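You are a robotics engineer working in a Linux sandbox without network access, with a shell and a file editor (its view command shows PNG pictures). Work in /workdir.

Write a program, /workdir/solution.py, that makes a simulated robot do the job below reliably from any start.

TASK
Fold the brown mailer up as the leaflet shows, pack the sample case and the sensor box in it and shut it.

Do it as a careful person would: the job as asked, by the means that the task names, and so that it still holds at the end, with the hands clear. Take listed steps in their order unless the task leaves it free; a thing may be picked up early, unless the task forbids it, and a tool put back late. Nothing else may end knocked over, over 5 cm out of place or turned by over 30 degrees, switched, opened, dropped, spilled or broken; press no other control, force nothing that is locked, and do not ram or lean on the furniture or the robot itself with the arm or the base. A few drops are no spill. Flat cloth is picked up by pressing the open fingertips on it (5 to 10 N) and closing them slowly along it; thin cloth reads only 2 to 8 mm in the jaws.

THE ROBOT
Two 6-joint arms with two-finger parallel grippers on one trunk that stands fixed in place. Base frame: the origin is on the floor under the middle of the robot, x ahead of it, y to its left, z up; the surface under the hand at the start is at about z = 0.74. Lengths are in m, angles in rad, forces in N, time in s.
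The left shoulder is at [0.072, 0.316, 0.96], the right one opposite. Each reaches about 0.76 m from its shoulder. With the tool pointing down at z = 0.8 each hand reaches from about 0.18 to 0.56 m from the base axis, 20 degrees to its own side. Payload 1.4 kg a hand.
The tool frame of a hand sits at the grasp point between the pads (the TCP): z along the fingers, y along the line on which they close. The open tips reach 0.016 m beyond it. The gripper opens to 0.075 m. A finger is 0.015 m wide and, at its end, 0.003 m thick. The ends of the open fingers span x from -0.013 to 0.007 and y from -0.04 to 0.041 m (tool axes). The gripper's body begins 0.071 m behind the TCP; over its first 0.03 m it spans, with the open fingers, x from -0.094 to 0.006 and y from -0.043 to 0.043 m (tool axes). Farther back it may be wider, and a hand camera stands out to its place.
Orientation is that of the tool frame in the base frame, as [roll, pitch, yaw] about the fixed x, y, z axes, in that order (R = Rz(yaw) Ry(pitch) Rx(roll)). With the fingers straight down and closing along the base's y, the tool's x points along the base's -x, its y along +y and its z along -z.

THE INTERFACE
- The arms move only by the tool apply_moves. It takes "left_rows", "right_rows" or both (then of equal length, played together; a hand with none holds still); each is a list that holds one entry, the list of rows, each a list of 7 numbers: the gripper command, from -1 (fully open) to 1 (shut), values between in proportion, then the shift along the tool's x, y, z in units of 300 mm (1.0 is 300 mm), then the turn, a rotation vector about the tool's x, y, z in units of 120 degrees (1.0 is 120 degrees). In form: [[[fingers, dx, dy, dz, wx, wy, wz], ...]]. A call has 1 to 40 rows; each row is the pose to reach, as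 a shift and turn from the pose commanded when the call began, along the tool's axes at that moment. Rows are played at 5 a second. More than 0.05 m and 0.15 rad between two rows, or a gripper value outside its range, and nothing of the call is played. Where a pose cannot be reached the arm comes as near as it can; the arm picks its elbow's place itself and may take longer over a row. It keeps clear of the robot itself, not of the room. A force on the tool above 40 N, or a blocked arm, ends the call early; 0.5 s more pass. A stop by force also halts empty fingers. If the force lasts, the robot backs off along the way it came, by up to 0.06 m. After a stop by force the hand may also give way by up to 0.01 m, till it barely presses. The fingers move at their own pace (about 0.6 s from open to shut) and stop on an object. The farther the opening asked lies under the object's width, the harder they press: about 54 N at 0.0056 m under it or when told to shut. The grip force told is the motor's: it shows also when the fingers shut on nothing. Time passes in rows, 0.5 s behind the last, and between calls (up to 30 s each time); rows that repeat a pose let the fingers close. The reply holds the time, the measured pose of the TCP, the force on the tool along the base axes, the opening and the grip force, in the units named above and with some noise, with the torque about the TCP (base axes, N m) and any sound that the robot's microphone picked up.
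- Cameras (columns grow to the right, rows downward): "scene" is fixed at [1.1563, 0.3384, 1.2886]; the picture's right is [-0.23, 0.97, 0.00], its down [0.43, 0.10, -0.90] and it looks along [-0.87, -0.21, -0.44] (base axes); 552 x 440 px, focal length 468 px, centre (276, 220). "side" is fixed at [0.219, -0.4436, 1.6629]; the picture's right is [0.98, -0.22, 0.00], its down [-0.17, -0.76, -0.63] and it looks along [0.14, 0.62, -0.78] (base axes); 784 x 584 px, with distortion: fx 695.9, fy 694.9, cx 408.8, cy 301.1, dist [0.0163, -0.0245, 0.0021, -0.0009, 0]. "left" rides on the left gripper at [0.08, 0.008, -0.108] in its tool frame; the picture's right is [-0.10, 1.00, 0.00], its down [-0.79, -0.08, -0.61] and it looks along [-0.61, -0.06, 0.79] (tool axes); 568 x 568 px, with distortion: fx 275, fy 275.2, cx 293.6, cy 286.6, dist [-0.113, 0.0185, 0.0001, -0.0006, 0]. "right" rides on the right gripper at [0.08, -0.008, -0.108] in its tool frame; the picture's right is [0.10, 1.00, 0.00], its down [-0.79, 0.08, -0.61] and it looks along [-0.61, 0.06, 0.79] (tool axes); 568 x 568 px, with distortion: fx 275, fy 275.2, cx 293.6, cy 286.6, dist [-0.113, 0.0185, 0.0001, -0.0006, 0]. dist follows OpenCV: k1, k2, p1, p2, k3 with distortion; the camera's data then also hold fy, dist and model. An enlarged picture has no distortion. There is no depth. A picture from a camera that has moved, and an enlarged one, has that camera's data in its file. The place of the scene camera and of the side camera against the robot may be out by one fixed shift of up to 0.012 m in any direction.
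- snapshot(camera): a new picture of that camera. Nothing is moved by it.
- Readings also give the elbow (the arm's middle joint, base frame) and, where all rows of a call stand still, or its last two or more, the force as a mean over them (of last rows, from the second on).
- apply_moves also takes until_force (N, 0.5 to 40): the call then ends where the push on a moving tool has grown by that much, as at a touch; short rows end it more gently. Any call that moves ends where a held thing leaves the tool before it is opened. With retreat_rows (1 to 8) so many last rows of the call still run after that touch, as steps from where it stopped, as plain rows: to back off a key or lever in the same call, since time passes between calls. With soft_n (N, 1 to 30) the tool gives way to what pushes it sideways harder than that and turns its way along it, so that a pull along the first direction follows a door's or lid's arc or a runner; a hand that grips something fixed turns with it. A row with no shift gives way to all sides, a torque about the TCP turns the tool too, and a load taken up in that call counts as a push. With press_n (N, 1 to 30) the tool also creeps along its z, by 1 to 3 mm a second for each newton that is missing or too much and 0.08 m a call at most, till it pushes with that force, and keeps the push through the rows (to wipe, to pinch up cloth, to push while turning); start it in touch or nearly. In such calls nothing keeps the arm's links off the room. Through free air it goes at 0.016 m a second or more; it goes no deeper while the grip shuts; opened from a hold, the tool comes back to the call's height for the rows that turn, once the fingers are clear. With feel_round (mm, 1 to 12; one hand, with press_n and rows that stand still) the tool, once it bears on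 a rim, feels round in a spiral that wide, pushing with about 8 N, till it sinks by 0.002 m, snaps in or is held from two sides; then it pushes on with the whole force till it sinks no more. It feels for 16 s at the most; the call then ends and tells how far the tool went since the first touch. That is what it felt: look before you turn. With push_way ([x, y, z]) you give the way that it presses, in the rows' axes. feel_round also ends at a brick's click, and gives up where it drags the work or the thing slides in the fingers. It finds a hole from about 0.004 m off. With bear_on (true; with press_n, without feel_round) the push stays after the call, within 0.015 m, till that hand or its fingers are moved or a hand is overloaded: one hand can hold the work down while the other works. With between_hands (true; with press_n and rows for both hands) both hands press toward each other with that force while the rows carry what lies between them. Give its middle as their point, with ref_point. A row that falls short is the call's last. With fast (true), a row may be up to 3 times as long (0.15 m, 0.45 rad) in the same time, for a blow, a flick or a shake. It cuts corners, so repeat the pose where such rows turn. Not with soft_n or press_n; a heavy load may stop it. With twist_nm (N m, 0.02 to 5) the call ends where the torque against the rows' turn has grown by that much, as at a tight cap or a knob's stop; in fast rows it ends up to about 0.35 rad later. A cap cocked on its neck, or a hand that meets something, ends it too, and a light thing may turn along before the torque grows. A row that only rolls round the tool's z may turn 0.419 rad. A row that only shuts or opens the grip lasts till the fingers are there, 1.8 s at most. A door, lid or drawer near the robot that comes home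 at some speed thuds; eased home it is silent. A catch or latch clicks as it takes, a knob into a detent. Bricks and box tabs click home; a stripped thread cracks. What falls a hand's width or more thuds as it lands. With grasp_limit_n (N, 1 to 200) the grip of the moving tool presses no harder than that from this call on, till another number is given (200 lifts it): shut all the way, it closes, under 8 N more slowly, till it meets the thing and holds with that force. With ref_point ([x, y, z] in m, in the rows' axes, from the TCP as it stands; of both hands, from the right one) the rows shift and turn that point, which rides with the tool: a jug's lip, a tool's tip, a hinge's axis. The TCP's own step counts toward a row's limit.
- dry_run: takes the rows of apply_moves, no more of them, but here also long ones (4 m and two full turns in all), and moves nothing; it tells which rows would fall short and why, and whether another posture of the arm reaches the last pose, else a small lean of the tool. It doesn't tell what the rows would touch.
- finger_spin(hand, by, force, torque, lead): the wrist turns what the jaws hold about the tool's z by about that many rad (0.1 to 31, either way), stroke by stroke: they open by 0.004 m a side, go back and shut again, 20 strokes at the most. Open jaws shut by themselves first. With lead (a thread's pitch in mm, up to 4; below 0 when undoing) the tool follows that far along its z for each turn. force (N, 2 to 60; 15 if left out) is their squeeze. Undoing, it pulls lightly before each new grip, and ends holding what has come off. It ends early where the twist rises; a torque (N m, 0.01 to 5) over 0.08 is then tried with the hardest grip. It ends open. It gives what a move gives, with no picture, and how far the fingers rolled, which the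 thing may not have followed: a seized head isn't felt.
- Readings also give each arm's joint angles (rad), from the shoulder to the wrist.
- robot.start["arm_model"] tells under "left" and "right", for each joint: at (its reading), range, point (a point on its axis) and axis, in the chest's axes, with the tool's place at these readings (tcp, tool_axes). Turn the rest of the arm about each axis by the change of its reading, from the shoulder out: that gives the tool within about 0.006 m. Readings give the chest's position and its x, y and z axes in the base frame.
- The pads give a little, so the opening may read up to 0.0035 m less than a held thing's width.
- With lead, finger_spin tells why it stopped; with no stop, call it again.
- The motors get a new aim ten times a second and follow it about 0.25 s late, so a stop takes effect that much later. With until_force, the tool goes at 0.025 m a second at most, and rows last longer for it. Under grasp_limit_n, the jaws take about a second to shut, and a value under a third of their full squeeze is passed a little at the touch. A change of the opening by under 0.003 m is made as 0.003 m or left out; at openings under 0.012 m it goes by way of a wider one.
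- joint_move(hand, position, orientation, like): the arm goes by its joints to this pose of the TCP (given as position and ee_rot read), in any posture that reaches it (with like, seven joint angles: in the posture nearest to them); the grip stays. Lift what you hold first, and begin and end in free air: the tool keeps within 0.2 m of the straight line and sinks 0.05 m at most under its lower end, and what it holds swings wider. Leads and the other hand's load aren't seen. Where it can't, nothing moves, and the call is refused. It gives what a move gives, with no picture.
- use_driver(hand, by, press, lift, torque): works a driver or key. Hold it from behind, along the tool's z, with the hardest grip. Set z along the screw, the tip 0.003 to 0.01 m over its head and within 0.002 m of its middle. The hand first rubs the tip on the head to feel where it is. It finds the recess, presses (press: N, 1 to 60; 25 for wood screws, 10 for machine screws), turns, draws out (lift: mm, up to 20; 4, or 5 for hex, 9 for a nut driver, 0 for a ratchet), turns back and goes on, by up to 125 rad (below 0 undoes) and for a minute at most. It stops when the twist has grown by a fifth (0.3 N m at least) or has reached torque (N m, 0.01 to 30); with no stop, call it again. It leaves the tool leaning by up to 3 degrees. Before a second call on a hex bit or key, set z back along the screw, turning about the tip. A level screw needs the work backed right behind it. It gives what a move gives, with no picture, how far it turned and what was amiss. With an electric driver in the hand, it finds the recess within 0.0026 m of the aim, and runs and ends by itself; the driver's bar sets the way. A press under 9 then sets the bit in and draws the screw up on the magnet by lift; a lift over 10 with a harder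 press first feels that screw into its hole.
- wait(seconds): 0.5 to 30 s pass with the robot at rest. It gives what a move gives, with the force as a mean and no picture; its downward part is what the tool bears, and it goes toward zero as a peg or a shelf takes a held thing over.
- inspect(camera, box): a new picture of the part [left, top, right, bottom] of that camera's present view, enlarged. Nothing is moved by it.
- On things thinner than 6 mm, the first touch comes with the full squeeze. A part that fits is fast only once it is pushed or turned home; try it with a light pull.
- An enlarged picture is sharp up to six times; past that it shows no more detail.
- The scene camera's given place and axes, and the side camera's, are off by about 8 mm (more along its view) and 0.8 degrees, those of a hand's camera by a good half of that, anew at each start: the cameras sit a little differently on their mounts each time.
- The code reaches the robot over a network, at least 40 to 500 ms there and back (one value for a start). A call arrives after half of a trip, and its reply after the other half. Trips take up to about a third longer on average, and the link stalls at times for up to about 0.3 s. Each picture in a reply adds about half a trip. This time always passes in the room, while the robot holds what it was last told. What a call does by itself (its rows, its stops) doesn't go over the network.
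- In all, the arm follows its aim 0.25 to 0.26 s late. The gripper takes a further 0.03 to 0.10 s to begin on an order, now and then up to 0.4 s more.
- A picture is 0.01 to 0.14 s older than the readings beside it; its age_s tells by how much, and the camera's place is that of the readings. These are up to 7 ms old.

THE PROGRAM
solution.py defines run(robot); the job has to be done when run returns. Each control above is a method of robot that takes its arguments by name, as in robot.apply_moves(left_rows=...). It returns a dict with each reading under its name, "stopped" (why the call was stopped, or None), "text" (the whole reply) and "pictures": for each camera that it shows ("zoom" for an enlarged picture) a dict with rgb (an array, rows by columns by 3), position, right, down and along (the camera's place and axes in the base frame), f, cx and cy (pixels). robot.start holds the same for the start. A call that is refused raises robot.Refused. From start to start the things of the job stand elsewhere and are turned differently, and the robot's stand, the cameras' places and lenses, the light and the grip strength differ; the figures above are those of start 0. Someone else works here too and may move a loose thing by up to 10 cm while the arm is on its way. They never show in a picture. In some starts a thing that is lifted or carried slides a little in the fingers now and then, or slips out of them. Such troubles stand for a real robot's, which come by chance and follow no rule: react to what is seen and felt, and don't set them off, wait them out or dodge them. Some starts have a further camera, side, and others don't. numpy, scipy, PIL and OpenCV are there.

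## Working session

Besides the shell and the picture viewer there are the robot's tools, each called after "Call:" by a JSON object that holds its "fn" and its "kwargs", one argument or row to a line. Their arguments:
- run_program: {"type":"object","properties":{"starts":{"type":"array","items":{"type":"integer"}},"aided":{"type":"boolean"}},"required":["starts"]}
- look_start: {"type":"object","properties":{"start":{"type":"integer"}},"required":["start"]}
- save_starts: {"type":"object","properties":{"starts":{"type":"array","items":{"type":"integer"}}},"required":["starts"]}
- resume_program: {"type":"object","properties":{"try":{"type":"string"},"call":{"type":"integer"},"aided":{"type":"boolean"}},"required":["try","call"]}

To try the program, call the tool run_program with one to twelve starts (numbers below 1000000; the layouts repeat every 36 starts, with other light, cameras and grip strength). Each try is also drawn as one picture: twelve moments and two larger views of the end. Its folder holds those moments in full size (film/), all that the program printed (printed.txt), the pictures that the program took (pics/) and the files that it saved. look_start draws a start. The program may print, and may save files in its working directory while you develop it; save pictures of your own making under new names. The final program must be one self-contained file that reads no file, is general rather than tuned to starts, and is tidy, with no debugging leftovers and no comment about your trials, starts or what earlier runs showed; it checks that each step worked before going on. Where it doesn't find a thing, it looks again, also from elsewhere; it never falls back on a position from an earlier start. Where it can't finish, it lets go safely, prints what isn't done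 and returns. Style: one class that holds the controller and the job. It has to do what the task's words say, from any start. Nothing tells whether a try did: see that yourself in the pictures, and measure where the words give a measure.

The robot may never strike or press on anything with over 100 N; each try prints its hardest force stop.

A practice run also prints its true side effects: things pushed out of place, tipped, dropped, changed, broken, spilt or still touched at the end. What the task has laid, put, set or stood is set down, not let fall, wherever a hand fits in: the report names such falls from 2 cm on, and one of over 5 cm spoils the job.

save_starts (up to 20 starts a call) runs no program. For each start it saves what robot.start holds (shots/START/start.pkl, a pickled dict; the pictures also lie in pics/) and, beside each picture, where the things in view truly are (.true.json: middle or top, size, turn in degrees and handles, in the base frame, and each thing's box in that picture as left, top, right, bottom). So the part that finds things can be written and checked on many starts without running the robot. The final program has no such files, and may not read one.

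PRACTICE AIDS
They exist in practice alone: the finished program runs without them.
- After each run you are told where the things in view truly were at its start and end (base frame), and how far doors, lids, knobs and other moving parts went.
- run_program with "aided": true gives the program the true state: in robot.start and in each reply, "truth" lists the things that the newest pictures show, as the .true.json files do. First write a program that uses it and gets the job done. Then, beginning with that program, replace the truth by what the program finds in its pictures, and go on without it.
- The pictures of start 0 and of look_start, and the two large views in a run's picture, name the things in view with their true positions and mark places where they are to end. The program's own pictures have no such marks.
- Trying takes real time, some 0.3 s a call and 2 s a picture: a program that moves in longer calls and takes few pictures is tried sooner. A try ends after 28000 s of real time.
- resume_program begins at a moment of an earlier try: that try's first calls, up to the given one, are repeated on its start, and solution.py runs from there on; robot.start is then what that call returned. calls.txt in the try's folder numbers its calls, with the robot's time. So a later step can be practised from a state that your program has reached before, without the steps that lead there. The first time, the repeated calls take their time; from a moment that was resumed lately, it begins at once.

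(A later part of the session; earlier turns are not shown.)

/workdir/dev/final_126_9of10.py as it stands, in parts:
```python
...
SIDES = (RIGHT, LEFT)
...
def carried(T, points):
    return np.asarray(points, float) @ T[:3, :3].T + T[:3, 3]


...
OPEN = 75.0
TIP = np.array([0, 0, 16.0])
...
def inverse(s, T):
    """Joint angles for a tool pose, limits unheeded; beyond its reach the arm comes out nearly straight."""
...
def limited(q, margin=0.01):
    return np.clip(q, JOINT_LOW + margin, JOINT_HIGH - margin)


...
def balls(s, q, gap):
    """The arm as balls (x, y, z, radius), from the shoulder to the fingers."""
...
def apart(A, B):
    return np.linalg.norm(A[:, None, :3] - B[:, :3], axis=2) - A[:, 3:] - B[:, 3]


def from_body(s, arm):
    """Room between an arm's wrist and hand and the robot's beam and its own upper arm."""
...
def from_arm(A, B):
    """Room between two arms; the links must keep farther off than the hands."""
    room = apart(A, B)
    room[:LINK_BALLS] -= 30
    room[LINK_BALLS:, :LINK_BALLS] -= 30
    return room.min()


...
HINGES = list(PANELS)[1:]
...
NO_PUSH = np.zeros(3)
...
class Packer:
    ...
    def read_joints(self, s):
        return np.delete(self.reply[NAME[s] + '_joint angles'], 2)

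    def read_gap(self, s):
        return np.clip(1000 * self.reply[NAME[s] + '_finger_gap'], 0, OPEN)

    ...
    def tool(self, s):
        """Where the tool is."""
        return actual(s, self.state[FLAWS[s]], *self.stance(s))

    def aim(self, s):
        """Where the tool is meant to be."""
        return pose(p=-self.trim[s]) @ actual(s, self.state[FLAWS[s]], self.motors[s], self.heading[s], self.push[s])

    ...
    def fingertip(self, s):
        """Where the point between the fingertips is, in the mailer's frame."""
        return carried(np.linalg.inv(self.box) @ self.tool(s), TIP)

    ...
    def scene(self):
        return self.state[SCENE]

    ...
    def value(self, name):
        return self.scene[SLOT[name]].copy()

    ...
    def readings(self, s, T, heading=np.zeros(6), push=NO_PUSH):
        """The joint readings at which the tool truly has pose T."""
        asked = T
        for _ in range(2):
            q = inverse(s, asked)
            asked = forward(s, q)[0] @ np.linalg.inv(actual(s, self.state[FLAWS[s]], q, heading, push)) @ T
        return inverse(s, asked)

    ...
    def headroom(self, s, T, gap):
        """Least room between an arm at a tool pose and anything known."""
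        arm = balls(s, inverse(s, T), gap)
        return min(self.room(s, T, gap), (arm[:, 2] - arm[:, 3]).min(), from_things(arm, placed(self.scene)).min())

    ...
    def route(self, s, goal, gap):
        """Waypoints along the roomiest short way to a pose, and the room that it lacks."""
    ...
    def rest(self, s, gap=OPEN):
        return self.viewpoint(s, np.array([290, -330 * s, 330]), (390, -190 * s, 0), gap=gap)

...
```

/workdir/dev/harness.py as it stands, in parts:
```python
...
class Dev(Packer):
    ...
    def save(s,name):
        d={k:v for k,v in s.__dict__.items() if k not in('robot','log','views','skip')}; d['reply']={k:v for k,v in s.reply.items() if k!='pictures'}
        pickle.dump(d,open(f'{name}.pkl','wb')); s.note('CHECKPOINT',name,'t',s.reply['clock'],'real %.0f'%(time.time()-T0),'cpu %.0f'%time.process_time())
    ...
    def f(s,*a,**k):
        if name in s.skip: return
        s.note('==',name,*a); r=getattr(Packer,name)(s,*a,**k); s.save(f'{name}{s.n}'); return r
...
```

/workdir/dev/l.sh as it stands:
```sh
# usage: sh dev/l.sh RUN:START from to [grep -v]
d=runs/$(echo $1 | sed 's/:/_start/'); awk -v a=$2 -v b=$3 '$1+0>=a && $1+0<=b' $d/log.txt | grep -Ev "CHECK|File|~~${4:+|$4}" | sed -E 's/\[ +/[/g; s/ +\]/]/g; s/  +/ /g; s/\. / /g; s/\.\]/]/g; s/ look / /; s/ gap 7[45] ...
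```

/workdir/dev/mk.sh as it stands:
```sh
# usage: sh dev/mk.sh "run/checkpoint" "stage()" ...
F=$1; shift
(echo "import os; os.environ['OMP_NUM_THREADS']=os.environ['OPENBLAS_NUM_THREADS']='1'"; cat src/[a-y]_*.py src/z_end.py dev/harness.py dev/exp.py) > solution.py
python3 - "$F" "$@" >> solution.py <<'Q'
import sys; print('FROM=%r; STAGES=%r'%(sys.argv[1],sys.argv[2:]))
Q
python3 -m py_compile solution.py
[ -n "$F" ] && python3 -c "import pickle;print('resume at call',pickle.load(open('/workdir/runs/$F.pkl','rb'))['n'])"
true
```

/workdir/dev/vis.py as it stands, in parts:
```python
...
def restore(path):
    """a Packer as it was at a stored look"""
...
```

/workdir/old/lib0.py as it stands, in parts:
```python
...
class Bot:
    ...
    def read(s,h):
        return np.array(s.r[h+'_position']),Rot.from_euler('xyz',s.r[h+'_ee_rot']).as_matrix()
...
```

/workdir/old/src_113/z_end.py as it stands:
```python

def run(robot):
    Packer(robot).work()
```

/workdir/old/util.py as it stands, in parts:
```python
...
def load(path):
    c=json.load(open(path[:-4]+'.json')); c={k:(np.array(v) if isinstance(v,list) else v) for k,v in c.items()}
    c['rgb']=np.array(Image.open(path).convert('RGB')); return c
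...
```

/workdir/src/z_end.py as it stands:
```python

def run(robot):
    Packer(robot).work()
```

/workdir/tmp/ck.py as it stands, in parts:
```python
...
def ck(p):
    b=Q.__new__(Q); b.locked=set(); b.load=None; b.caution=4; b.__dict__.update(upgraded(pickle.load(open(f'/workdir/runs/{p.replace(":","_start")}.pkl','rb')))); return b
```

```bash
cd /workdir && W=260 sh dev/l.sh 128:125 190 240; ls runs/128_start125/pics | awk -F_ '$1>=190 && $1<=205'; cat tmp/v.py; cat dev/harness.py | head -120
```

```text
192 r 0.84 d[0.4 1.1 -0] box[411.6 2.3 -88.6] e[0.6 1.3 0.4] ro=53(0.8) lfe=68(0.9) li=7!11(-)
196 swept r err [3.9 -12.2 -4.2] front:29 li:11
198 swept r err [4.4 -6.7 -1.2] box[413 2 -88] front:55 li:11
199 > stopped in row 15 (right hand): the arm was blocked; the commanded pose is now the measured one
199 STOP of 15 r last [56.8 14.2 140.8 -19.6 108.4 -39.5] read [57.1 14.9 141.4 -15.4 105.7 -41.8] off [-11.9 -22 -1.8]
199 MISHAP a hand met something: stopped in row 15 (right hand): the arm was blocked; the commanded pose is now the measured one ['f', 'fold_tray', 'f', 'stand_walls', 'raise_front', 'go', 'move', 'play', 'play']
221 l 0.16 d[0 0 0] box[598.1 -141.5 -121.7] e[171.1 200.5 56.3] front=92!32(-) back=39!22(-) ro=93!45(-) rr=90!5(-) ri=90!10(-) lfe=67!-7(-) lbe=90!60(-) lo=56!-8(-) TILT35
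221 l 0.20 d[0 0 0] box[598.1 -141.5 -121.7] e[171.1 200.5 56.3] front=92!32(-) back=39!22(-) ro=93!45(-) rr=90!5(-) ri=90!10(-) lfe=67!-7(-) lbe=90!60(-) lo=56!-8(-) TILT35
221 r 0.06 d[0 0 0] box[598.1 -141.5 -121.7] e[171.1 200.5 56.3] front=92!32(-) back=39!22(-) ro=93!45(-) rr=90!5(-) ri=90!10(-) lfe=67!-7(-) lbe=90!60(-) lo=56!-8(-) TILT35
239 l 0.24 d[0 0 0] box[590.6 -132.2 -117.4] e[163.6 209.8 60.6] front=73!32(-) back=19(-) lid=13!-1(-) rbe=61(-) ro=84!45(-) rr=86!5(-) ri=89!10(-) lfe=69!-7(-) lbe=58(-) lo=53!-8(-) TILT15
239 l 0.23 d[0 0 0] box[590.6 -132.2 -117.4] e[163.6 209.8 60.6] front=73!32(-) lid=13!-1(-) ro=84!45(-) rr=86!5(-) ri=89!10(-) lfe=69!-7(-) lo=53!-8(-) TILT15
239 r 0.08 d[0 0 0] box[590.6 -132.2 -117.4] e[163.6 209.8 60.6] front=73!32(-) ro=84!45(-) rr=86!5(-) ri=89!10(-) lfe=69!-7(-) lo=53!-8(-) TILT15
239 MISHAP cannot find the mailer ['find_mailer']
198_right.json
198_right.png
203_right.json
203_right.png
import sys
exec(''.join(open(f'/workdir/src/{n}.py').read() for n in('a_base','b_see','c_ctl'))); exec(open('/workdir/dev/vis.py').read())
ims=[]
for n in sys.argv[2:]:
    b,h,p=restore(glob.glob(f'/workdir/runs/{sys.argv[1].replace(":","_start") if ":" in sys.argv[1] else sys.argv[1]+"_*"}/looks/{int(n):04d}.pkl')[0]); b.state=b.d.get('after',b.state)
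    ims.append(overlay(p,b.camera(p),b.scene))
sheet(ims,min(len(ims),2 if len(ims)==4 else 3),int(os.environ.get('PW',568)))

# ================= development harness (not part of the final program)
import pickle,os,time,traceback,json
np.set_printoptions(precision=1,suppress=True,linewidth=200)
def hinge_name(n):
    n=n.replace('brown mailer ',''); s=1 if n.startswith('right') else -1
    for k,v in (('tuck flap','flap'),('wing',('wing',s)),('lid','lid'),('front ear',('front ear',s)),('back ear',('back ear',s)),('outer',('outer',s)),('top',('ridge',s)),('inner',('inner',s)),('front wall','front'),('back wall','back')):
        if k in n: return v
def short(n): return n[:5] if isinstance(n,str) else 'rl'[n[1]<0]+''.join(w[0] for w in n[0].split())
def truth_scene(things,scene=None):
    sc=np.full(SCENE_SIZE,np.nan) if scene is None else scene.copy()
    for t in things:
        c=np.array(t.get('centre',[0,0,0]))*1e3
        if t['name']=='brown mailer': sc[:3]=c[0],c[1],t['yaw']
        elif t['name'] in ITEMS: sc[SLOT[t['name']]]=c[0],c[1],t['yaw'],t['foot_top_z'][0]*1e3-TABLE
        elif 'now' in t: sc[SLOT[hinge_name(t['name'])]]=t['now']
    return sc
class Spy:
    def __init__(s,robot,dev): s.robot=robot; s.dev=dev; s.start=robot.start; s.Refused=robot.Refused
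    def __getattr__(s,name):
        def call(**k):
            d=s.dev; d.n+=1; r=getattr(s.robot,name)(**k)
            for l in r['text'].split('\n'):
                if l.startswith(('stopped','heard','left hand','right hand')): d.note('   >',l[:200])
            d.truth=r.get('truth',[])
            return r
        return call
class Dev(Packer):
    def __init__(s,robot):
        s.log=open('log.txt','a'); s.n=0; s.told={}; s.bias=None; s.tell=True
        s.robot=Spy(robot,s)
        if not FROM: Packer.__init__(s,s.robot)
    def note(s,*a): print(s.n,*[round(float(x),2) if isinstance(x,(float,np.floating)) else x for x in a],file=s.log,flush=True)
    def save(s,name):
        d={k:v for k,v in s.__dict__.items() if k not in('robot','log','views','skip')}; d['reply']={k:v for k,v in s.reply.items() if k!='pictures'}
        pickle.dump(d,open(f'{name}.pkl','wb')); s.note('CHECKPOINT',name,'t',s.reply['clock'],'real %.0f'%(time.time()-T0),'cpu %.0f'%time.process_time())
    def shoot(s,h):
        p=Packer.shoot(s,h); p['dev']=d=dict(h=h,n=s.n,reply=dict({k:v for k,v in s.reply.items() if k!='pictures'},truth=s.truth),pic={k:v for k,v in p.items() if k not in('light','tint','card','clear','rgb','white','red','blue','green','hand','stance')},jpg=cv2.imencode('.png',p['rgb'])[1],**{k:pickle.loads(pickle.dumps(getattr(s,k))) for k in('state','cov','sent','push','grey','motors','gap','heading','mount')})
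        os.makedirs('looks',exist_ok=True); pickle.dump(d,open(f'looks/{s.n:04d}.pkl','wb')); return p
    def look(s,h,*g,picture=None,**k):
        picture=picture or s.shoot(h); c0=s.camera(picture); b0=s.box; d=picture['dev']; d.update(state=s.state.copy(),cov=s.cov.copy(),guesses=g,kw=k); s.shot=d['reply']
        seen=Packer.look(s,h,*g,picture=picture,**k); d.update(after=s.state.copy()); pickle.dump(d,open(f'looks/{d["n"]:04d}.pkl','wb'))
        tr=truth_scene(s.shot.get('truth',[])); sc=s.scene; txt=[]
        tip=lambda c,b:carried(np.linalg.inv(b)@c@np.linalg.inv(s.mount[h]),TIP)
        txt.append(f'd{tip(s.camera(picture),s.box)-tip(c0,b0)} box{sc[:3]}')
        if np.isfinite(tr[0]):
            e=sc[:3]-tr[:3]; e[2]=wrapped(e[2]); txt.append(f'e{e}')
        for n in HINGES:
            i=SLOT[n]; bad=abs(sc[i]-tr[i])>3
            if bad or abs(sc[i]-s.told.get(n,0))>2.5: txt.append(f'{short(n)}={sc[i]:.0f}'+(f'!{tr[i]:.0f}' if bad else '')+(f'({seen[n]:.1f})' if seen[n] is not None else '(-)')); s.told[n]=sc[i]
        if abs(sc[-1])>1: txt.append('TILT%.0f'%sc[-1])
        for n in ITEMS:
            i=SLOT[n]
            if sc[i][0]>0 and seen[n] is not None and (np.linalg.norm(sc[i]-s.told.get(n,0))>1.5):
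                e=(sc[i]-tr[i])[:3]; e[2]=wrapped(e[2],180); txt.append(f'{short(n)}{sc[i][:3]}({seen[n]:.1f})'+(f'e{e}' if np.isfinite(e[0]) else '')); s.told[n]=sc[i].copy()
        s.note('look',NAME[h][0],'%.2f'%seen['mailer'],*txt); return seen
    def play(s,rows,options):
        n=len(rows[min(rows)]); worst={}
        for k in range(n):
            A={h:balls(h,inverse(h,rows[h][k][0] if h in rows else s.sent[h]),rows[h][k][1] if h in rows else s.gap[h]) for h in SIDES}
            worst['arms']=min(worst.get('arms',99),from_arm(A[1],A[-1])+4)
            for h in rows: worst['body']=min(worst.get('body',99),from_body(h,A[h])); worst['limit']=min(worst.get('limit',99),1000*leeway(inverse(h,rows[h][k][0]))+1)
        bad={k:round(v) for k,v in worst.items() if v<10}
        if bad: s.note('TIGHT',[NAME[h] for h in rows],bad)
        try: Packer.play(s,rows,options)
        except RuntimeError:
            for h in rows: s.note('STOP of',n,NAME[h][0],'last',np.degrees(inverse(h,rows[h][-1][0])),'read',np.degrees(s.read_joints(h)),'off',between(s.read_pose(h),rows[h][-1][0])[:3])
            raise
    def route(s,h,goal,gap):
        r=Packer.route(s,h,goal,gap)
        if r[1]>5: s.note('ROUTE lacks',NAME[h],r[1])
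        return r
    def aim_anew(s,h): s.note('ANEW',NAME[h],s.lag(h)); Packer.aim_anew(s,h)
    def find_fingertips(s,h,p):
        k=Packer.find_fingertips(s,h,p); s.note('tips',k,s.state[FLAWS[h]][28:31]); return k
    def peek(s,h,tag=''):
        s.robot.snapshot(camera=NAME[h]); s.rep(h,tag)
    def rep(s,h,tag=''):
        e=s.box[:3,:3].T@(carried(s.tool(h),TIP)-carried(s.aim(h),TIP)); tr=truth_scene(s.truth)
        s.note(tag,NAME[h][0],'err',e,'gap %.1f'%s.read_gap(h),*([f'box{tr[:3]}'] if np.abs(tr[:3]-s.told.get('box',0)).max()>1.5 and not s.told.update(box=tr[:3]) else []),*[f'{short(n)}:{tr[SLOT[n]]:.0f}' for n in HINGES if abs(tr[SLOT[n]]-s.told.get(n,0))>3])
def _wrap(name):
    def f(s,*a,**k):
        if name in s.skip: return
        s.note('==',name,*a); r=getattr(Packer,name)(s,*a,**k); s.save(f'{name}{s.n}'); return r
    setattr(Dev,name,f)
for _n in 'survey clear_away crease crease_blank stand_walls latch fold_tray pack crease_flap fold_wings lower_lid tuck'.split(): _wrap(_n)
def _mishap(s,e): s.note('MISHAP',e,[f.name for f in traceback.extract_tb(e.__traceback__)][1:]); s.save(f'mishap{s.n}')
Dev.mishap=_mishap; Dev.skip=()
def upgraded(d):
    if 'joints' in d: d['motors']=d.pop('joints')
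    if len(d['state'])<SCENE.stop: d['state']=np.r_[d['state'],0]; d['cov']=np.pad(d['cov'],(0,1)); d['cov'][-1,-1]=1e-4
    return d
def _rest(s,k): s.skip='survey clear_away crease_blank fold_tray pack'.split()[:k]; s.work()
Dev.go_on=_rest
T0=time.time()
def run(robot):
    cv2.setNumThreads(1)
    b=Dev(robot)
    if FROM: b.trim={s:np.zeros(3) for s in SIDES}; b.locked=set(); b.lid_down=False; b.load=None; b.caution=4; b.__dict__.update(upgraded(pickle.load(open('/workdir/runs/'+FROM+'.pkl','rb'))))
    try:
        for st in STAGES:
            b.note('==',st); eval('b.'+st); b.save(''.join(c for c in st if c.isalnum() or c in '-_'))
    except Exception:
        b.note(traceback.format_exc()[-900:]); print(traceback.format_exc()[-300:])
```

```bash
cd /workdir && python3 - <<'E'
from PIL import Image
a=Image.open('runs/128_start125/pics/198_right.png'); b=Image.open('runs/128_start125/pics/203_right.png'); 
import glob
print(sorted(glob.glob('runs/128_start125/film/*')))
im=Image.new('RGB',(1136,568)); im.paste(a,(0,0)); im.paste(b,(568,0)); im.save('tmp/a.png')
E
sed -n 190,204p runs/128_start125/calls.txt | cut -c1-200; grep -h "swept r" runs/128_start1*/log.txt | grep front: | cut -c1-100
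```

```text
['runs/128_start125/film/00_0s.png', 'runs/128_start125/film/01_27s.png', 'runs/128_start125/film/02_63s.png', 'runs/128_start125/film/03_96s.png', 'runs/128_start125/film/04_130s.png', 'runs/128_start125/film/05_165s.png', 'runs/128_start125/film/06_220s.png', 'runs/128_start125/film/07_284s.png', 'runs/128_start125/film/08_353s.png', 'runs/128_start125/film/09_443s.png', 'runs/128_start125/film/10_625s.png', 'runs/128_start125/film/11_819s.png']
190 403.1 s apply_moves
191 404.4 s apply_moves
192 404.5 s snapshot
193 406.6 s apply_moves
194 408.2 s apply_moves
195 409.8 s apply_moves
196 409.9 s snapshot
197 411.9 s apply_moves
198 411.9 s snapshot
199 416.1 s apply_moves
200 417.5 s apply_moves
201 419.1 s apply_moves
202 425.9 s apply_moves
203 429.1 s apply_moves
204 432.3 s apply_moves
426 swept r err [  0.1 -10.7  -3.6] gap 74.9 front:34 li:13
428 swept r err [0.1 0.1 1.2] gap 74.9 box[405.   7. -87.] front:62 rfe:67 ro:50 li:13
207 swept r err [  0.9 -15.9  -5.6] gap 74.9 front:31 ri:12 lo:53 li:12
209 swept r err [ 0.5 -3.8  0.1] gap 74.9 box[399.   0. -88.] front:60 ri:12 lo:52 li:12
197 swept r err [ 1.3 -9.8 -2.8] gap 74.9 front:37 lo:53 li:12
199 swept r err [ 0.7 -0.4  1.5] gap 75.0 box[398.   5. -88.] front:66 ro:47 lo:49 li:12
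197 swept r err [  1.3 -17.2  -5.8] gap 75.0 front:30 lo:54 li:12
199 swept r err [ 1.2 -3.6  3.3] gap 74.7 front:65 ro:50 li:12
196 swept r err [  3.9 -12.2  -4.2] gap 75.0 front:29 li:11
198 swept r err [ 4.4 -6.7 -1.2] gap 75.0 box[413.   2. -88.] front:55 li:11
208 swept r err [ -0.3 -12.3  -4.4] gap 75.0 box[398.  11. -88.] front:34 li:11
210 swept r err [-1.3 -1.9  0.8] gap 75.0 front:64 ro:50 li:11
200 swept r err [  1.4 -13.8  -5.3] gap 74.9 front:31
202 swept r err [ 0.  -1.4  0.5] gap 74.9 box[401.  12. -88.] front:64 ro:49 lo:51
207 swept r err [  0.9 -12.   -3.3] gap 74.9 box[399.   5. -88.] front:33
209 swept r err [0.2 0.4 2.3] gap 74.9 box[402.   5. -87.] front:63 ro:50 lo:50
207 swept r err [  0.3 -11.7  -4.9] gap 75.0 front:35 lo:53
209 swept r err [-1.6 -1.1  0.7] gap 75.0 box[401.   6. -88.] front:64 ro:50 lo:49
222 swept r err [  0.  -12.9  -4.4] gap 74.9 front:31 ri:11 li:12
224 swept r err [0.3 0.2 0.4] gap 74.9 box[406.   8. -88.] front:62 ro:50 ri:11 li:12
212 swept r err [  0.9 -13.9  -4.7] gap 74.9 front:30 ro:54 ri:13 lbe:67 li:17
214 swept r err [-0.5 -1.1  1.1] gap 74.9 front:63 ro:51 ri:12 li:17
```

View /workdir/tmp/a.png

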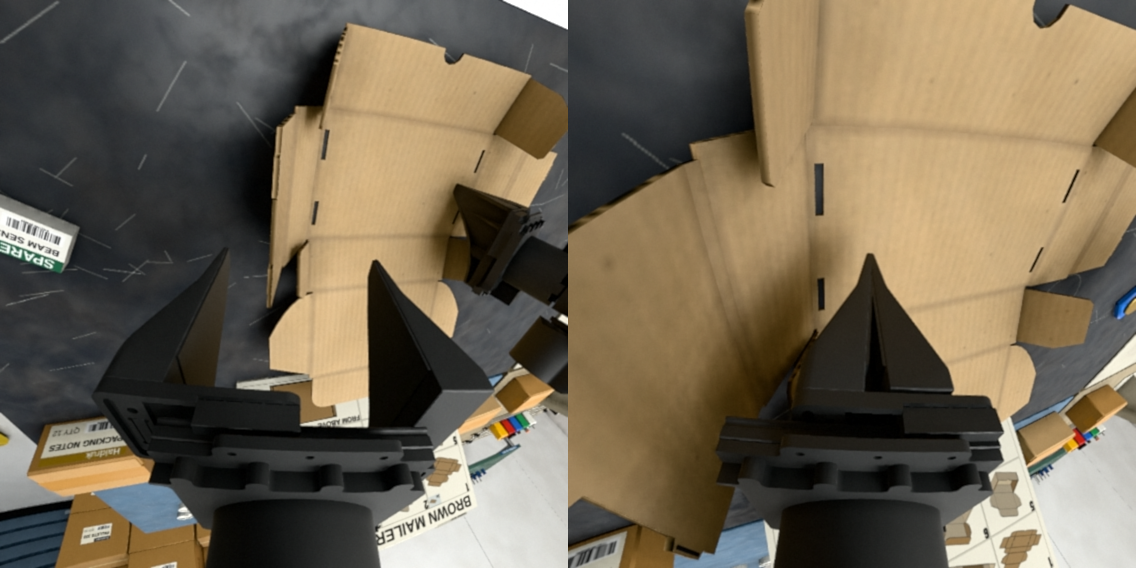

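```bash
cd /workdir && ls runs/128_start125/pics | grep png | tr '\n' ' '; cat runs/128_start125/pics/203_right.json
```

```text
000_left.png 000_right.png 000_scene.png 000_side.png 005_right.png 007_right.png 010_right.png 012_right.png 017_right.png 020_right.png 023_right.png 027_left.png 030_left.png 032_left.png 035_left.png 039_left.png 042_left.png 044_left.png 048_right.png 058_right.png 064_left.png 069_right.png 081_right.png 086_right.png 096_right.png 099_left.png 105_right.png 116_right.png 121_right.png 127_left.png 137_left.png 140_left.png 150_left.png 156_right.png 166_right.png 169_right.png 179_right.png 182_left.png 188_right.png 198_right.png 203_right.png 209_left.png 219_left.png 228_right.png 232_right.png 234_right.png 242_right.png 244_right.png 246_right.png 249_right.png 252_left.png 254_left.png 256_left.png 258_left.png 262_right.png 264_right.png 266_right.png 268_right.png 271_left.png 273_left.png 275_left.png 278_left.png 284_right.png 286_right.png 288_right.png 290_right.png 293_left.png 295_left.png 297_left.png 300_left.png 304_right.png 306_right.png 308_right.png 310_right.png 313_left.png 315_left.png 317_left.png 319_left.png 325_right.png 327_right.png 329_right.png 331_right.png 334_left.png 336_left.png 338_left.png 340_left.png 344_right.png 346_right.png 348_right.png 350_right.png 353_left.png 355_left.png 357_left.png 359_left.png {"position": [0.3136, -0.105, 0.8767], "right": [-0.1245, 0.9244, 0.3606], "down": [0.6796, -0.1853, 0.7098], "along": [0.7229, 0.3335, -0.6051], "f": 275.0, "cx": 293.6, "cy": 286.6, "fy": 275.2, "dist": [-0.113, 0.0185, 0.0001, -0.0006, 0], "model": "radial", "age_s": 0.055}
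```

```bash
cd /workdir && python3 - <<'E'
from PIL import Image
im=Image.new('RGB',(1500,1000))
for k,n in enumerate(('228_right','232_right','234_right','242_right','246_right','256_left')):
    im.paste(Image.open(f'runs/128_start125/pics/{n}.png').resize((500,500)),(k%3*500,k//3*500))
im.save('tmp/a.png')
E
```

```text
(no output)
```

View /workdir/tmp/a.png

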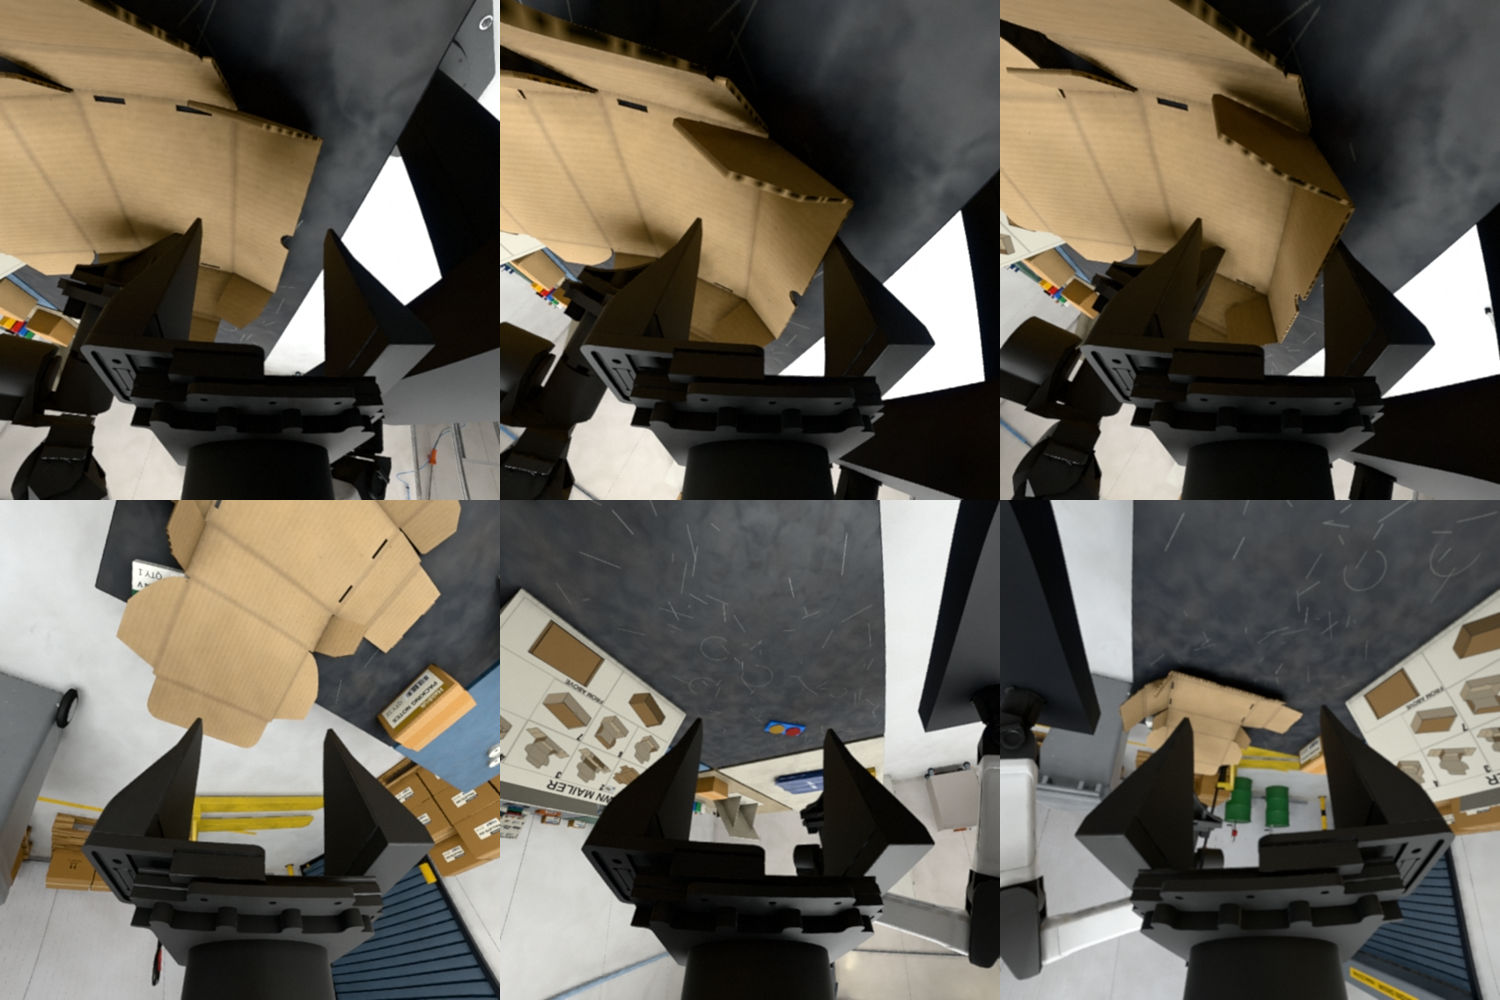

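```bash
cd /workdir && cat tmp/ck.py && python3 - <<'E'
exec(open('tmp/ck.py').read())
b=ck('128:125/mishap199')
print(b.reply['text'][:1500])
for s in SIDES: print(s,b.fingertip(s),np.degrees(b.read_joints(s)), b.gap[s], b.read_gap(s))
A={s:balls(s,inverse(s,b.tool(s)),b.read_gap(s)) for s in SIDES}
print(from_arm(A[1],A[-1]),apart(A[1],A[-1]).min(),from_body(1,A[1]),from_body(-1,A[-1]))
A={s:balls(s,b.read_joints(s),b.read_gap(s)) for s in SIDES}
print(from_arm(A[1],A[-1]),apart(A[1],A[-1]).min(),from_body(1,A[1]),from_body(-1,A[-1]))
print(b.standoff,b.depth,b.wall_x,b.tray_x)
E
grep -l "arm was blocked" runs/1[0-2]*/log.txt | head -20; grep -h -A1 "arm was blocked; the" runs/1[0-2]*/log.txt | grep STOP | cut -c1-200
```

```text
import sys
exec(''.join(open(f'/workdir/src/{n}.py').read() for n in('a_base','b_see','c_ctl','d_job','e_fold','e_walls','f_pack','g_shut'))); exec(open('/workdir/dev/vis.py').read())
class Q(Packer):
    tell=True
    def note(s,*a): print(*a)
def ck(p):
    b=Q.__new__(Q); b.locked=set(); b.load=None; b.caution=4; b.__dict__.update(upgraded(pickle.load(open(f'/workdir/runs/{p.replace(":","_start")}.pkl','rb')))); return b
clock: 416.1
left_position: [0.411, 0.0464, 0.7601]
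left_ee_rot: [-2.768, 0.007, -3.089]
left_force: [1.7, 0.8, 4.4]
left_moment: [0.09, -0.04, 0.0]
left_finger_gap: 0.0
left_finger_force: 33.0
left_joint angles: [0.454, 0.84, 0.0, 1.599, 0.51, 1.25, 0.538]
left_elbow: [0.255, 0.205, 1.136]
right_position: [0.3163, -0.0386, 0.8186]
right_ee_rot: [-2.484, 0.337, -1.398]
right_force: [-0.8, 0.8, -0.6]
right_moment: [-0.05, -0.08, 0.07]
right_finger_gap: 0.0024
right_finger_force: 51.1
right_joint angles: [0.997, 0.26, 0.0, 2.468, -0.269, 1.845, -0.73]
right_elbow: [0.1079, -0.226, 1.2149]
right joints allow a turn about the tool's z of: [2.967, -1.222]
chest position: [-0.0001, -0.0, 0.9601]
chest axes: [[1.0, 0.0, 0.0002], [0.0, 1.0, 0.0], [-0.0002, 0.0, 1.0]]
stops so far: 1
stopped in row 15 (right hand): the arm was blocked; the commanded pose is now the measured one
1 [ 72.84 -69.93  36.37] [ 57.12  14.9  141.41 -15.41 105.71 -41.83] 0 2.4
-1 [-45.13   3.54   3.07] [26.01 48.13 91.62 29.22 71.62 30.83] 0 0.0
75.30714159917426 75.30714159917426 83.97222285038248 150.48329105390252
55.327040663032946 55.327040663032946 61.16786486680421 146.10022727429424
20.031029102511468 752.0 410.03102910251147 385.03102910251147
runs/101_start27/log.txt
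runs/102_start27/log.txt
runs/110_start8/log.txt
runs/112_start27/log.txt
runs/113_start44/log.txt
runs/113_start59/log.txt
runs/116_start44/log.txt
runs/119_start44/log.txt
runs/119_start59/log.txt
runs/122_start80/log.txt
runs/128_start125/log.txt
51 STOP of 4 r last [ 57.9  87.9  48.1  35.   86.4 100.7] read [ 58.2  78.4  44.6  18.   80.1 103.5] off [ -71.4 -184.1   36.9]
79 STOP of 4 r last [ 58.1  86.5  51.   33.5  86.7 102.3] read [ 58.4  76.6  48.   17.1  80.9 103.8] off [ -70.8 -181.1   40. ]
108 STOP of 4 r last [ 57.9  85.   54.4  31.8  86.8 102.4] read [ 58.3  75.3  50.8  15.1  81.1 104.3] off [ -73.  -183.9   36.2]
136 STOP of 4 r last [ 58.   83.4  57.8  30.1  86.8 102.2] read [ 58.3  73.3  54.8  13.8  81.  103.8] off [ -70.3 -182.2   38.6]
164 STOP of 4 r last [58.3 86.8 47.2 36.  86.9 68. ] read [58.4 77.1 43.1 21.5 80.4 70.5] off [  37.8 -186.4   33.9]
192 STOP of 4 r last [58.4 85.4 49.7 34.6 86.9 67.8] read [58.5 75.9 45.6 20.7 80.4 70.4] off [  37.6 -182.5   35. ]
199 STOP of 15 r last [ 56.8  14.2 140.8 -19.6 108.4 -39.5] read [ 57.1  14.9 141.4 -15.4 105.7 -41.8] off [-11.9 -22.   -1.8]
```

```bash
cd /workdir && cat dev/exp.py; sed -n 199,222p runs/128_start125/calls.txt | tr '\n' ';'; W=200 sh dev/l.sh 128:126 160 260; ls runs/128_start126/*.pkl
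```

```text
199 416.1 s apply_moves;200 417.5 s apply_moves;201 419.1 s apply_moves;202 425.9 s apply_moves;203 429.1 s apply_moves;204 432.3 s apply_moves;205 432.4 s snapshot;206 436.4 s apply_moves;207 436.5 s snapshot;208 438.8 s apply_moves;209 438.9 s snapshot;210 443.4 s apply_moves;211 443.5 s snapshot;212 445.4 s apply_moves;213 448.7 s apply_moves;214 448.7 s snapshot;215 452.7 s apply_moves;216 452.8 s snapshot;217 455.1 s apply_moves;218 455.1 s snapshot;219 459.7 s apply_moves;220 459.8 s snapshot;221 461.8 s apply_moves;222 495.3 s apply_moves;160 lift r err [-1.1 -0.6 -3.1]
161 bend r err [1.5 -1.5 -3.3] rr:8 ri:7
162 pried r err [3.9 -1.5 -3.2] rr:18 ri:28
163 set r err [1.5 -3.2 -1] ri:9
164 swept r err [3.2 -1.3 1.1] rfe:110 rbe:111 ro:109 rr:11 ri:18
166 r 0.74 d[-1.2 -0 -0.1] box[399.8 6.1 -89.2] e[-0.2 -1.9 -0.2] ro=50!54(0.4) rr=5(0.5) ri=22!11(0.7)
166 == crease ('outer', -1)
171 r 0.70 d[0.7 0.7 0.1] box[399.1 6.6 -89.2] e[-0.9 -0.4 -0.2] ro=55(0.5) ri=12(0.8) lbe=70!66(1.0)
174 > stopped in row 3 (right hand): the force on the tool passed its limit at 40 N (the readings are from after the stop); the commanded pose is now the measured one
174 STOP of 4 r last [24.3 54.5 101.3 27.7 85 25.4] read [23.8 45.4 96.4 28 73.9 27.5] off [55.2 -80.7 54.5]
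174 MISHAP a hand met something: stopped in row 3 (right hand): the force on the tool passed its limit at 40 N (the readings are from after the stop); the commanded pose is now the measured one ['f', 
196 l 0.90 d[-1.5 -1.5 0.4] box[397.3 4.7 -88] e[1.3 -0.3 0] rbe=51!55(0.8) ro=59!53(0.6) rr=-2!5(-) ri=5!11(1.0) lbe=64(0.9) lo=3!0(1.0)
196 r 0.80 d[0.5 0.6 0] box[396.8 5 -88] e[0.8 0 0] ro=58!53(0.2) rr=-2!5(-) ri=5!11(0.9) lbe=62!66(0.9) li=-3(0.9)
196 r 0.88 d[0.1 0.7 0.1] box[396.6 5.1 -87.9] e[0.6 0.1 0.1] rbe=55(0.6) ro=59!53(-) rr=-1!5(-) ri=7!11(0.7) lbe=61!66(0.9)
196 == fold_tray
196 == crease ('outer', -1)
199 r 0.12 d[0 0 0] box[396.6 5.1 -87.9] e[3.6 -115.9 2.1] rbe=55!67(-) ro=59!53(-) rr=-1!4(-) ri=7!10(-) lbe=61!66(-)
199 MISHAP the mailer is not where it was ['f', 'fold_tray', 'f', 'crease', 'sight']
221 r 0.84 d[-0.9 0.3 -0] box[392.6 118.3 -90] e[-0.4 -2.7 -0] rfe=56!68(0.6) rbe=70(0.4) ro=56(0.5) rr=7(-) ri=5!10(1.0) rw=3(0.9) lfe=65(1.0) lbe=58!66(0.9)
221 l 0.87 d[1.2 -1.3 -0.1] box[393.8 119.4 -90.2] e[0.8 -1.6 -0.2] rfe=66(0.9) rbe=66(0.9) ri=5!10(1.0) lbe=63(0.9)
221 r 0.86 d[0.2 0.5 -0] box[393.4 119.6 -90.2] e[0.4 -1.4 -0.2] rfe=69(-) rbe=63!67(1.0) ri=6!10(1.0) lfe=68(-) lbe=62!66(0.9)
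221 == fold_tray
221 == crease ('outer', -1)
224 r 0.01 d[0 0 0] box[393.4 119.6 -90.2] e[13.4 -106.4 -0.2] rbe=63!66(-) ro=54!46(-) ri=6!11(-) lbe=62!66(-)
224 MISHAP the mailer is not where it was ['f', 'fold_tray', 'f', 'crease', 'sight']
246 r 0.90 d[1.6 1.5 0] box[378.5 226.6 -90.1] e[-1.5 -2.4 -0.1] rbe=33!66(0.6) ro=50(-) ri=11(1.0) lbe=62!66(0.9)
246 l 0.92 d[0.9 0.5 0] box[377.9 227.4 -89.9] e[-2.1 -1.6 0.1] lid=3(-) rbe=34!66(0.6)
246 r 0.91 d[-0.6 -0.3 -0.1] box[378.1 227 -90] e[-1.9 -2 0] rbe=32!66(0.4) rr=4(1.0) rw=0(1.0) lbe=62!66(0.9)
246 == fold_tray
246 haul ('front ear', 1) 1 85 11 11
249 r 0.79 d[-0 2.4 -0.2] box[376.7 226.3 -90.4] e[-2.3 -2.7 0.6] rbe=32!66(-) ro=55(0.4)
251 pinch r err [-1.2 1 -5.9] gap 33.7 box[398 270 -98] rfe:30 rbe:66 ro:27 rr:13 ri:23 lbe:66 lo:-0
251 MISHAP the fingers missed the card ['f', 'fold_tray', 'place_blank', 'take', 'check_pinch']
runs/128_start126/clear_away46.pkl
runs/128_start126/crease112.pkl
runs/128_start126/crease123.pkl
runs/128_start126/crease166.pkl
runs/128_start126/crease63.pkl
runs/128_start126/crease93.pkl
runs/128_start126/crease_blank125.pkl
runs/128_start126/mishap174.pkl
runs/128_start126/mishap199.pkl
runs/128_start126/mishap224.pkl
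runs/128_start126/mishap251.pkl
runs/128_start126/survey35.pkl
runs/128_start126/work.pkl
```

```bash
cd /workdir && python3 - <<'E'
exec(open('tmp/ck.py').read())
import copy
b=ck('128:126/mishap199')
goal={s:(b.aim(s),b.gap[s]) for s in SIDES}
for s in SIDES: print(s,b.fingertip(s),b.gap[s], (np.linalg.inv(b.box)@b.aim(s))[:3,:3].round(2).tolist(), b.headroom(s,*goal[s]))
c,h,p=restore('runs/128_start126/looks/%04d.pkl'%max(int(f[-8:-4]) for f in glob.glob('runs/128_start126/looks/*.pkl') if int(f[-8:-4])<=196))
for s in SIDES:
    b.motors[s]=limited(b.readings(s,b.rest(s)[0])); b.gap[s]=OPEN; b.push[s]=NO_PUSH
path,lack=b.route(1,*goal[1]); print(lack,len(path))
for T,g in path:
    print(carried(np.linalg.inv(b.box)@T,TIP).round(), round(b.headroom(1,T,75)),round(b.headroom(1,T,0)))
print(b.scene[:3],{k:round(b.value(k)) for k in HINGES})
E
sed -n 196,200p runs/128_start126/calls.txt
```

```text
1 [82.49 -6.96 25.56] 0 [[-0.04, -0.94, -0.34], [-1.0, 0.03, 0.01], [-0.0, 0.34, -0.94]] 5.905719321837751
-1 [-224.11   -2.41   63.84] 75.0 [[-0.0, -1.0, 0.09], [-1.0, 0.0, -0.0], [0.0, -0.09, -1.0]] 61.31507355722657
0 9
[269. -16. 202.] 112 112
[249.  -5. 181.] 85 94
[227.   4. 160.] 56 63
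[203.  10. 139.] 31 32
[179.  14. 117.] 27 1
[155.  14.  95.] 25 -6
[130.  12.  74.] 11 0
[105.   8.  52.] -7 -7
[80. -0. 30.] -13 6
[396.59   5.07 -87.93] {'front': 16, 'back': 19, 'lid': 2, 'flap': -1, ('front ear', 1): 66, ('back ear', 1): 55, ('outer', 1): 59, ('ridge', 1): -1, ('inner', 1): 7, ('wing', 1): 1, ('front ear', -1): 67, ('back ear', -1): 61, ('outer', -1): 3, ('ridge', -1): -2, ('inner', -1): -3, ('wing', -1): 1}
196 485.8 s apply_moves
197 518.4 s apply_moves
198 521.4 s apply_moves
199 521.8 s snapshot
200 525.8 s apply_moves
```

```bash
cd /workdir && python3 - <<'E'
import glob,re,collections
c=collections.defaultdict(list)
for f in sorted(glob.glob('runs/1[12]*_start*/log.txt')):
    r=f.split('/')[1].replace('_start',':')
    if int(r.split(':')[0])<113: continue
    for l in open(f):
        if 'MISHAP' in l:
            m=re.match(r"(\d+) MISHAP (.*) \[(.*)\]",l)
            what=re.sub(r'stopped in row \d+ ','',m[2])[:60].replace('a hand met something: ','')
            st=[x.strip("' ") for x in m[3].split(',')]
            st=[x for x in st if x not in('f','go','move','play','attempt','<lambda>')]
            c[what,'>'.join(st[-3:])].append(f'{r}@{m[1]}')
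for k,v in sorted(c.items()): print(k,*v[:6],len(v))
E
W=200 sh dev/l.sh 128:129 385 470 | head -70
```

```text
('(left hand): the arm was blocked (hand', 'clear_away>park>carry') 113:44@40 1
('(left hand): the force on the tool pas', 'fold_tray>latch>roll_side') 128:116@499 1
('(right hand): the arm was blocked (han', 'crease>bear_down>press') 113:59@202 113:59@230 119:44@71 122:80@65 4
('(right hand): the arm was blocked; the', 'crease>bear_down>press') 113:59@90 113:59@118 113:59@146 113:59@174 119:59@51 119:59@79 10
('(right hand): the arm was blocked; the', 'fold_tray>stand_walls>raise_front') 128:125@199 1
('(right hand): the force on the tool pa', 'crease>bear_down>press') 128:126@174 1
('(right hand): the force on the tool pa', 'find_item>overview>travel') 113:53@59 1
('(right hand): the force on the tool pa', 'fold_tray>latch>push_tabs') 122:64@291 1
('(right hand): the force on the tool pa', 'fold_tray>latch>roll_side') 119:104@228 119:104@301 119:104@415 3
('(right hand): the force on the tool pa', 'stand_walls>crank>haul') 123:65@216 1
('cannot find the mailer', 'find_mailer') 113:104@209 113:45@223 113:58@232 113:61@264 113:66@267 113:70@235 10
('cannot grasp the sample case', 'clear_away>pick') 113:59@53 1
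('cannot grasp the sensor box', 'clear_away>pick') 113:53@115 1
('it gave way', 'roll_side>face>travel') 123:65@314 1
('the back ear does not stay up', 'crease_blank>place_blank>crease') 119:70@119 119:70@191 119:70@255 119:70@319 119:70@383 119:70@439 6
('the back ear is out of reach', 'crease_blank>place_blank>crease') 120:70@89 1
('the back wall does not stay up', 'fold_tray>crease_wall') 120:60@156 1
('the back wall is out of reach', 'fold_tray>stand_walls>crank') 122:56@342 1
('the fingers missed the card', 'crank>take>check_pinch') 113:104@169 113:53@305 113:53@332 113:53@371 113:53@410 113:58@192 11
('the fingers missed the card', 'place_blank>take>check_pinch') 128:126@251 1
('the fingers missed the card', 'stand_walls>raise_front>check_pinch') 119:104@340 119:53@203 119:53@242 119:53@279 119:53@316 5
('the fingertips did not show', 'calibrate') 127:116@18 127:116@45 127:116@72 127:116@99 4
('the front ear does not stay up', 'crease_blank>place_blank>crease') 128:116@149 128:116@225 2
('the front wall is out of reach', 'fold_tray>crease_wall>crank') 120:53@185 120:70@210 2
('the left side wall has been pressed flat', 'fold_tray>latch>roll_side') 123:65@547 127:113@281 128:127@281 128:131@299 4
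('the lid is not shut', 'shut') 128:129@414 128:129@443 128:129@472 128:129@501 4
('the mailer is not where it was', 'crank>face>sight') 122:56@213 1
('the mailer is not where it was', 'fold_tray>crease>sight') 128:126@199 128:126@224 2
('the mailer is not where it was', 'fold_tray>crease_wall>sight') 113:45@185 1
('the mailer is not where it was', 'fold_tray>stand_walls>sight') 122:65@222 122:65@422 122:65@519 123:65@411 4
('the mailer is not where it was', 'shut>tuck>sight') 121:72@396 122:57@407 2
('the mailer is not where it was', 'stand_walls>raise_front>sight') 119:58@203 122:56@243 122:56@285 3
('the right side wall has been pressed flat', 'fold_tray>latch>roll_side') 122:65@328 1
('the sample case does not come to lie in its place', 'pack>stow') 121:48@333 122:111@347 2
('the sample case is out of reach', 'clear_away>pick>rake') 113:44@60 113:44@80 113:44@100 3
('the sample case slipped out', 'clear_away>park>carry') 113:66@62 1
('the sensor box slipped out', 'clear_away>park>carry') 120:53@62 1
('the sensor box slipped out', 'lay>lift>carry') 120:53@407 1
388 backed l err [-3 -1.1 0.1] gap 0.0 flap:47
389 r 0.72 d[-1.3 0.3 0.3] box[409.7 4.1 -90.1] e[2.7 4.1 -0.1] flap=55!47(0.4)
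397 bent r err [-0.9 0.4 -1.6] gap 52.3 lid:52 flap:127 rw:88
402 in r err [-1.7 5.5 0] gap 52.6 lid:70 flap:126 rw:89
405 pressed r err [-2.6 13.6 4.8] lid:83 flap:96 rw:89
413 r 0.82 d[-2.4 2.7 0.1] box[402.9 2.3 -89.2] e[-1.1 1.3 -0.2] lid=86(0.8) flap=89(1.0) rw=84!89(-)
414 l 0.78 d[-1.7 0.2 -0.1] box[403.2 0.9 -89.1] e[-0.8 -0.1 -0.1] rw=84!89(-)
414 MISHAP the lid is not shut ['shut']
434 r 0.77 d[0.1 0.4 0.1] box[403 1.1 -89.3] e[-1 0.1 -0.3] lid=87!83(0.5) flap=91(1.0) rw=83!89(-)
434 l 0.85 d[-0.2 1.6 0.2] box[401.9 0.9 -89.1] e[-2.1 -0.1 -0.1] lid=87!83(0.7) rw=83!89(-)
434 l 0.83 d[0.6 0 0.3] box[402.1 1.2 -89.1] e[-1.9 0.2 -0.1] lid=87!83(0.7) flap=92!96(1.0) rw=83!89(-) lw=87(-)
437 pressed r err [2.2 -7.3 8.7] gap 0.0 box[404 1 -89] lid:83 flap:96 rw:89
442 r 0.88 d[0.8 0.4 0] box[401.7 2 -89.1] e[-2.3 1 -0.1] flap=89(1.0) rw=82!89(-)
443 l 0.91 d[-0.5 -1.1 0] box[402.7 1.6 -89] e[-1.3 0.6 -0] rw=82!89(-)
443 MISHAP the lid is not shut ['shut']
463 r 0.81 d[-0.1 0.4 0.2] box[402.7 1.4 -89.2] e[-1.3 0.4 -0.2] lid=86!83(0.6) flap=94(1.0) rw=78!89(-) lw=90(-)
463 l 0.91 d[0.5 0.9 0.1] box[402.3 1.8 -89] e[-1.7 0.8 -0] lid=86!83(0.8) rw=79!89(-)
463 r 0.81 d[-0.5 -0.2 0.1] box[402.5 1.4 -89.1] e[-1.5 0.4 -0.1] lid=86!83(0.8) rw=74!89(0.7)
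466 pressed r err [3.8 -5.6 7.9] gap 0.0 lid:83 rw:89
```

```bash
cd /workdir && W=200 sh dev/l.sh 128:129 305 388 | grep -E "case|sampl|senso|nudged|down|drawn|==" ; grep -hE "^[0-9]+ case " runs/12[2-8]_*/log.txt | awk '{print $0}' | sed -E 's/\[ +/[/g; s/ +/ /g' | awk '{print $4}' | tr -d ']' | sort -n | tr '\n' ' '; python3 - <<'E'
import glob,pickle,numpy as np
for d in sorted(glob.glob('/workdir/runs/128_*')):
    out=[]
    for f in sorted(glob.glob(d+'/looks/*.pkl')):
        t={x['name']:x for x in pickle.load(open(f,'rb'))['reply'].get('truth',[])}
        if 'brown mailer' in t and 'sample case' in t:
            m,c=t['brown mailer'],t['sample case']; a=np.radians(m['yaw']); v=(np.array(c['centre'])-m['centre'])[:2]*1e3
            p=np.array([[np.cos(a),np.sin(a)],[-np.sin(a),np.cos(a)]])@v; r=(c['yaw']-m['yaw']+90)%180-90
            if abs(p).max()<70:
                o='%.0f/%.0f'%(p[1]-28-60*abs(np.sin(np.radians(r))),r)
                if not out or out[-1].split(':')[1]!=o: out.append(f[-7:-4]+':'+o)
    print(d[-3:],*out)
E
```

```text
308 == pack
311 l 0.00 d[-0.3 0.4 1] box[367.5 -13.5 -90.7] e[2.5 -1.5 0.3] lfe=90(-) lr=94(-) li=86(-) sampl[452.9 416 240.4](0.9)e[-1.1 1 0.4]
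318 down l err [-0.2 -0.8 -3.9] gap 55.8
322 l 0.80 d[1 1.2 0.4] box[366.8 -12.7 -90.9] e[2.8 -0.7 0.1] sampl[368.3 -13.1 -90](0.9)e[1.3 -1.1 1]
329 nudged l err [-0.1 -1.3 3.3] gap 0.0
332 l 0.83 d[0.9 -1.2 0.3] box[368.1 -12 -90.9] e[4.1 0 0.1] sampl[342.2 -12.6 -88.8](0.9)e[4.2 -0.6 0.2]
332 sample case [-60 -56.1] [62 4.3]
342 down r err [0.1 -0.9 -3.3] gap 44.1
346 r 0.80 d[1 0.7 0.2] box[367.2 -11.4 -90.9] e[2.2 0.6 0.1] sampl[339.7 -9.1 -89.3](0.8)e[1.7 1.9 -0.3] senso[404.4 -23.2 -91.1](1.0)e[2.4 -0.2 -0.1]
346 sensor box [-38.9 14.7] [61.3 60]
346 case [-62.6 -57.2] [59 2.2]
346 case [-62.6 -57.2] [59 2.2]
346 case [-62.6 -57.2] [59 2.2]
346 == crease_flap
358 == fold_wings
370 == lower_lid
381 down r err [3.6 -1.1 -0.4] gap 0.0 lid:60 flap:58 rw:88
383 == tuck
-59. -58.2 -57.9 -57.9 -57.8 -57.7 -57.2 -57.2 -57.2 -57.2 -57.2 -57.2 -56.8 -56.8 -56.8 -56.7 -56.7 -56.7 -56.4 -56.4 -56.4 -56.3 -56.3 -56.3 -56.3 -56.3 -56.3 -55.7 -55.7 -55.7 -55.7 -55.7 -55.7 -55.6 -55.6 -55.6 -55.3 -55.3 -55.3 -54.1 -54.1 -54.1 -52.4 -52.4 -52.4 -51.7 -51.7 -47.7 -47.7 -45.6 -45.6 -45.6 -44.6 -44.6 -43.5 -43.5 -42.4 -42.4 -42.1 -42.1 116 574:-27/-1 583:-53/1 599:-55/0 611:-54/0 626:-61/-1 641:-60/0 665:-61/-1
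122 324:-29/1 332:-56/3 348:-56/2 375:-60/2
123 308:-27/0 314:-56/2 330:-57/2 342:-56/2 357:-58/1 373:-59/2
124 314:-26/-1 324:-57/1 340:-58/1 350:-43/0 361:-44/1 376:-45/0 392:-46/0
125
126
127 353:-28/0 362:-57/1 390:-44/1 401:-45/1 416:-46/1 432:-45/1 456:-46/1
128 312:-28/1 321:-58/2 336:-59/1 347:-47/2 373:-50/2
129 322:-25/0 332:-56/2 346:-57/2 358:-58/2 373:-63/2 389:-62/2
130 323:-24/0 332:-55/1 346:-57/0 357:-51/6 383:-54/6 393:-55/7 399:-53/6 423:-54/6
131 372:-30/1 381:-57/3 397:-59/3 409:-57/2 424:-61/3 434:-60/2 464:-62/3
132 327:-27/0 336:-55/2 351:-57/1 363:-58/2 378:-60/2 418:-59/1
```

```bash
cd /workdir && cp -r src tmp/src_128 && sh dev/mk.sh "128_start125/crease184" "ease_off(1)" "ease_off(-1)" "stand_walls()"
```

```text
resume at call 184
```

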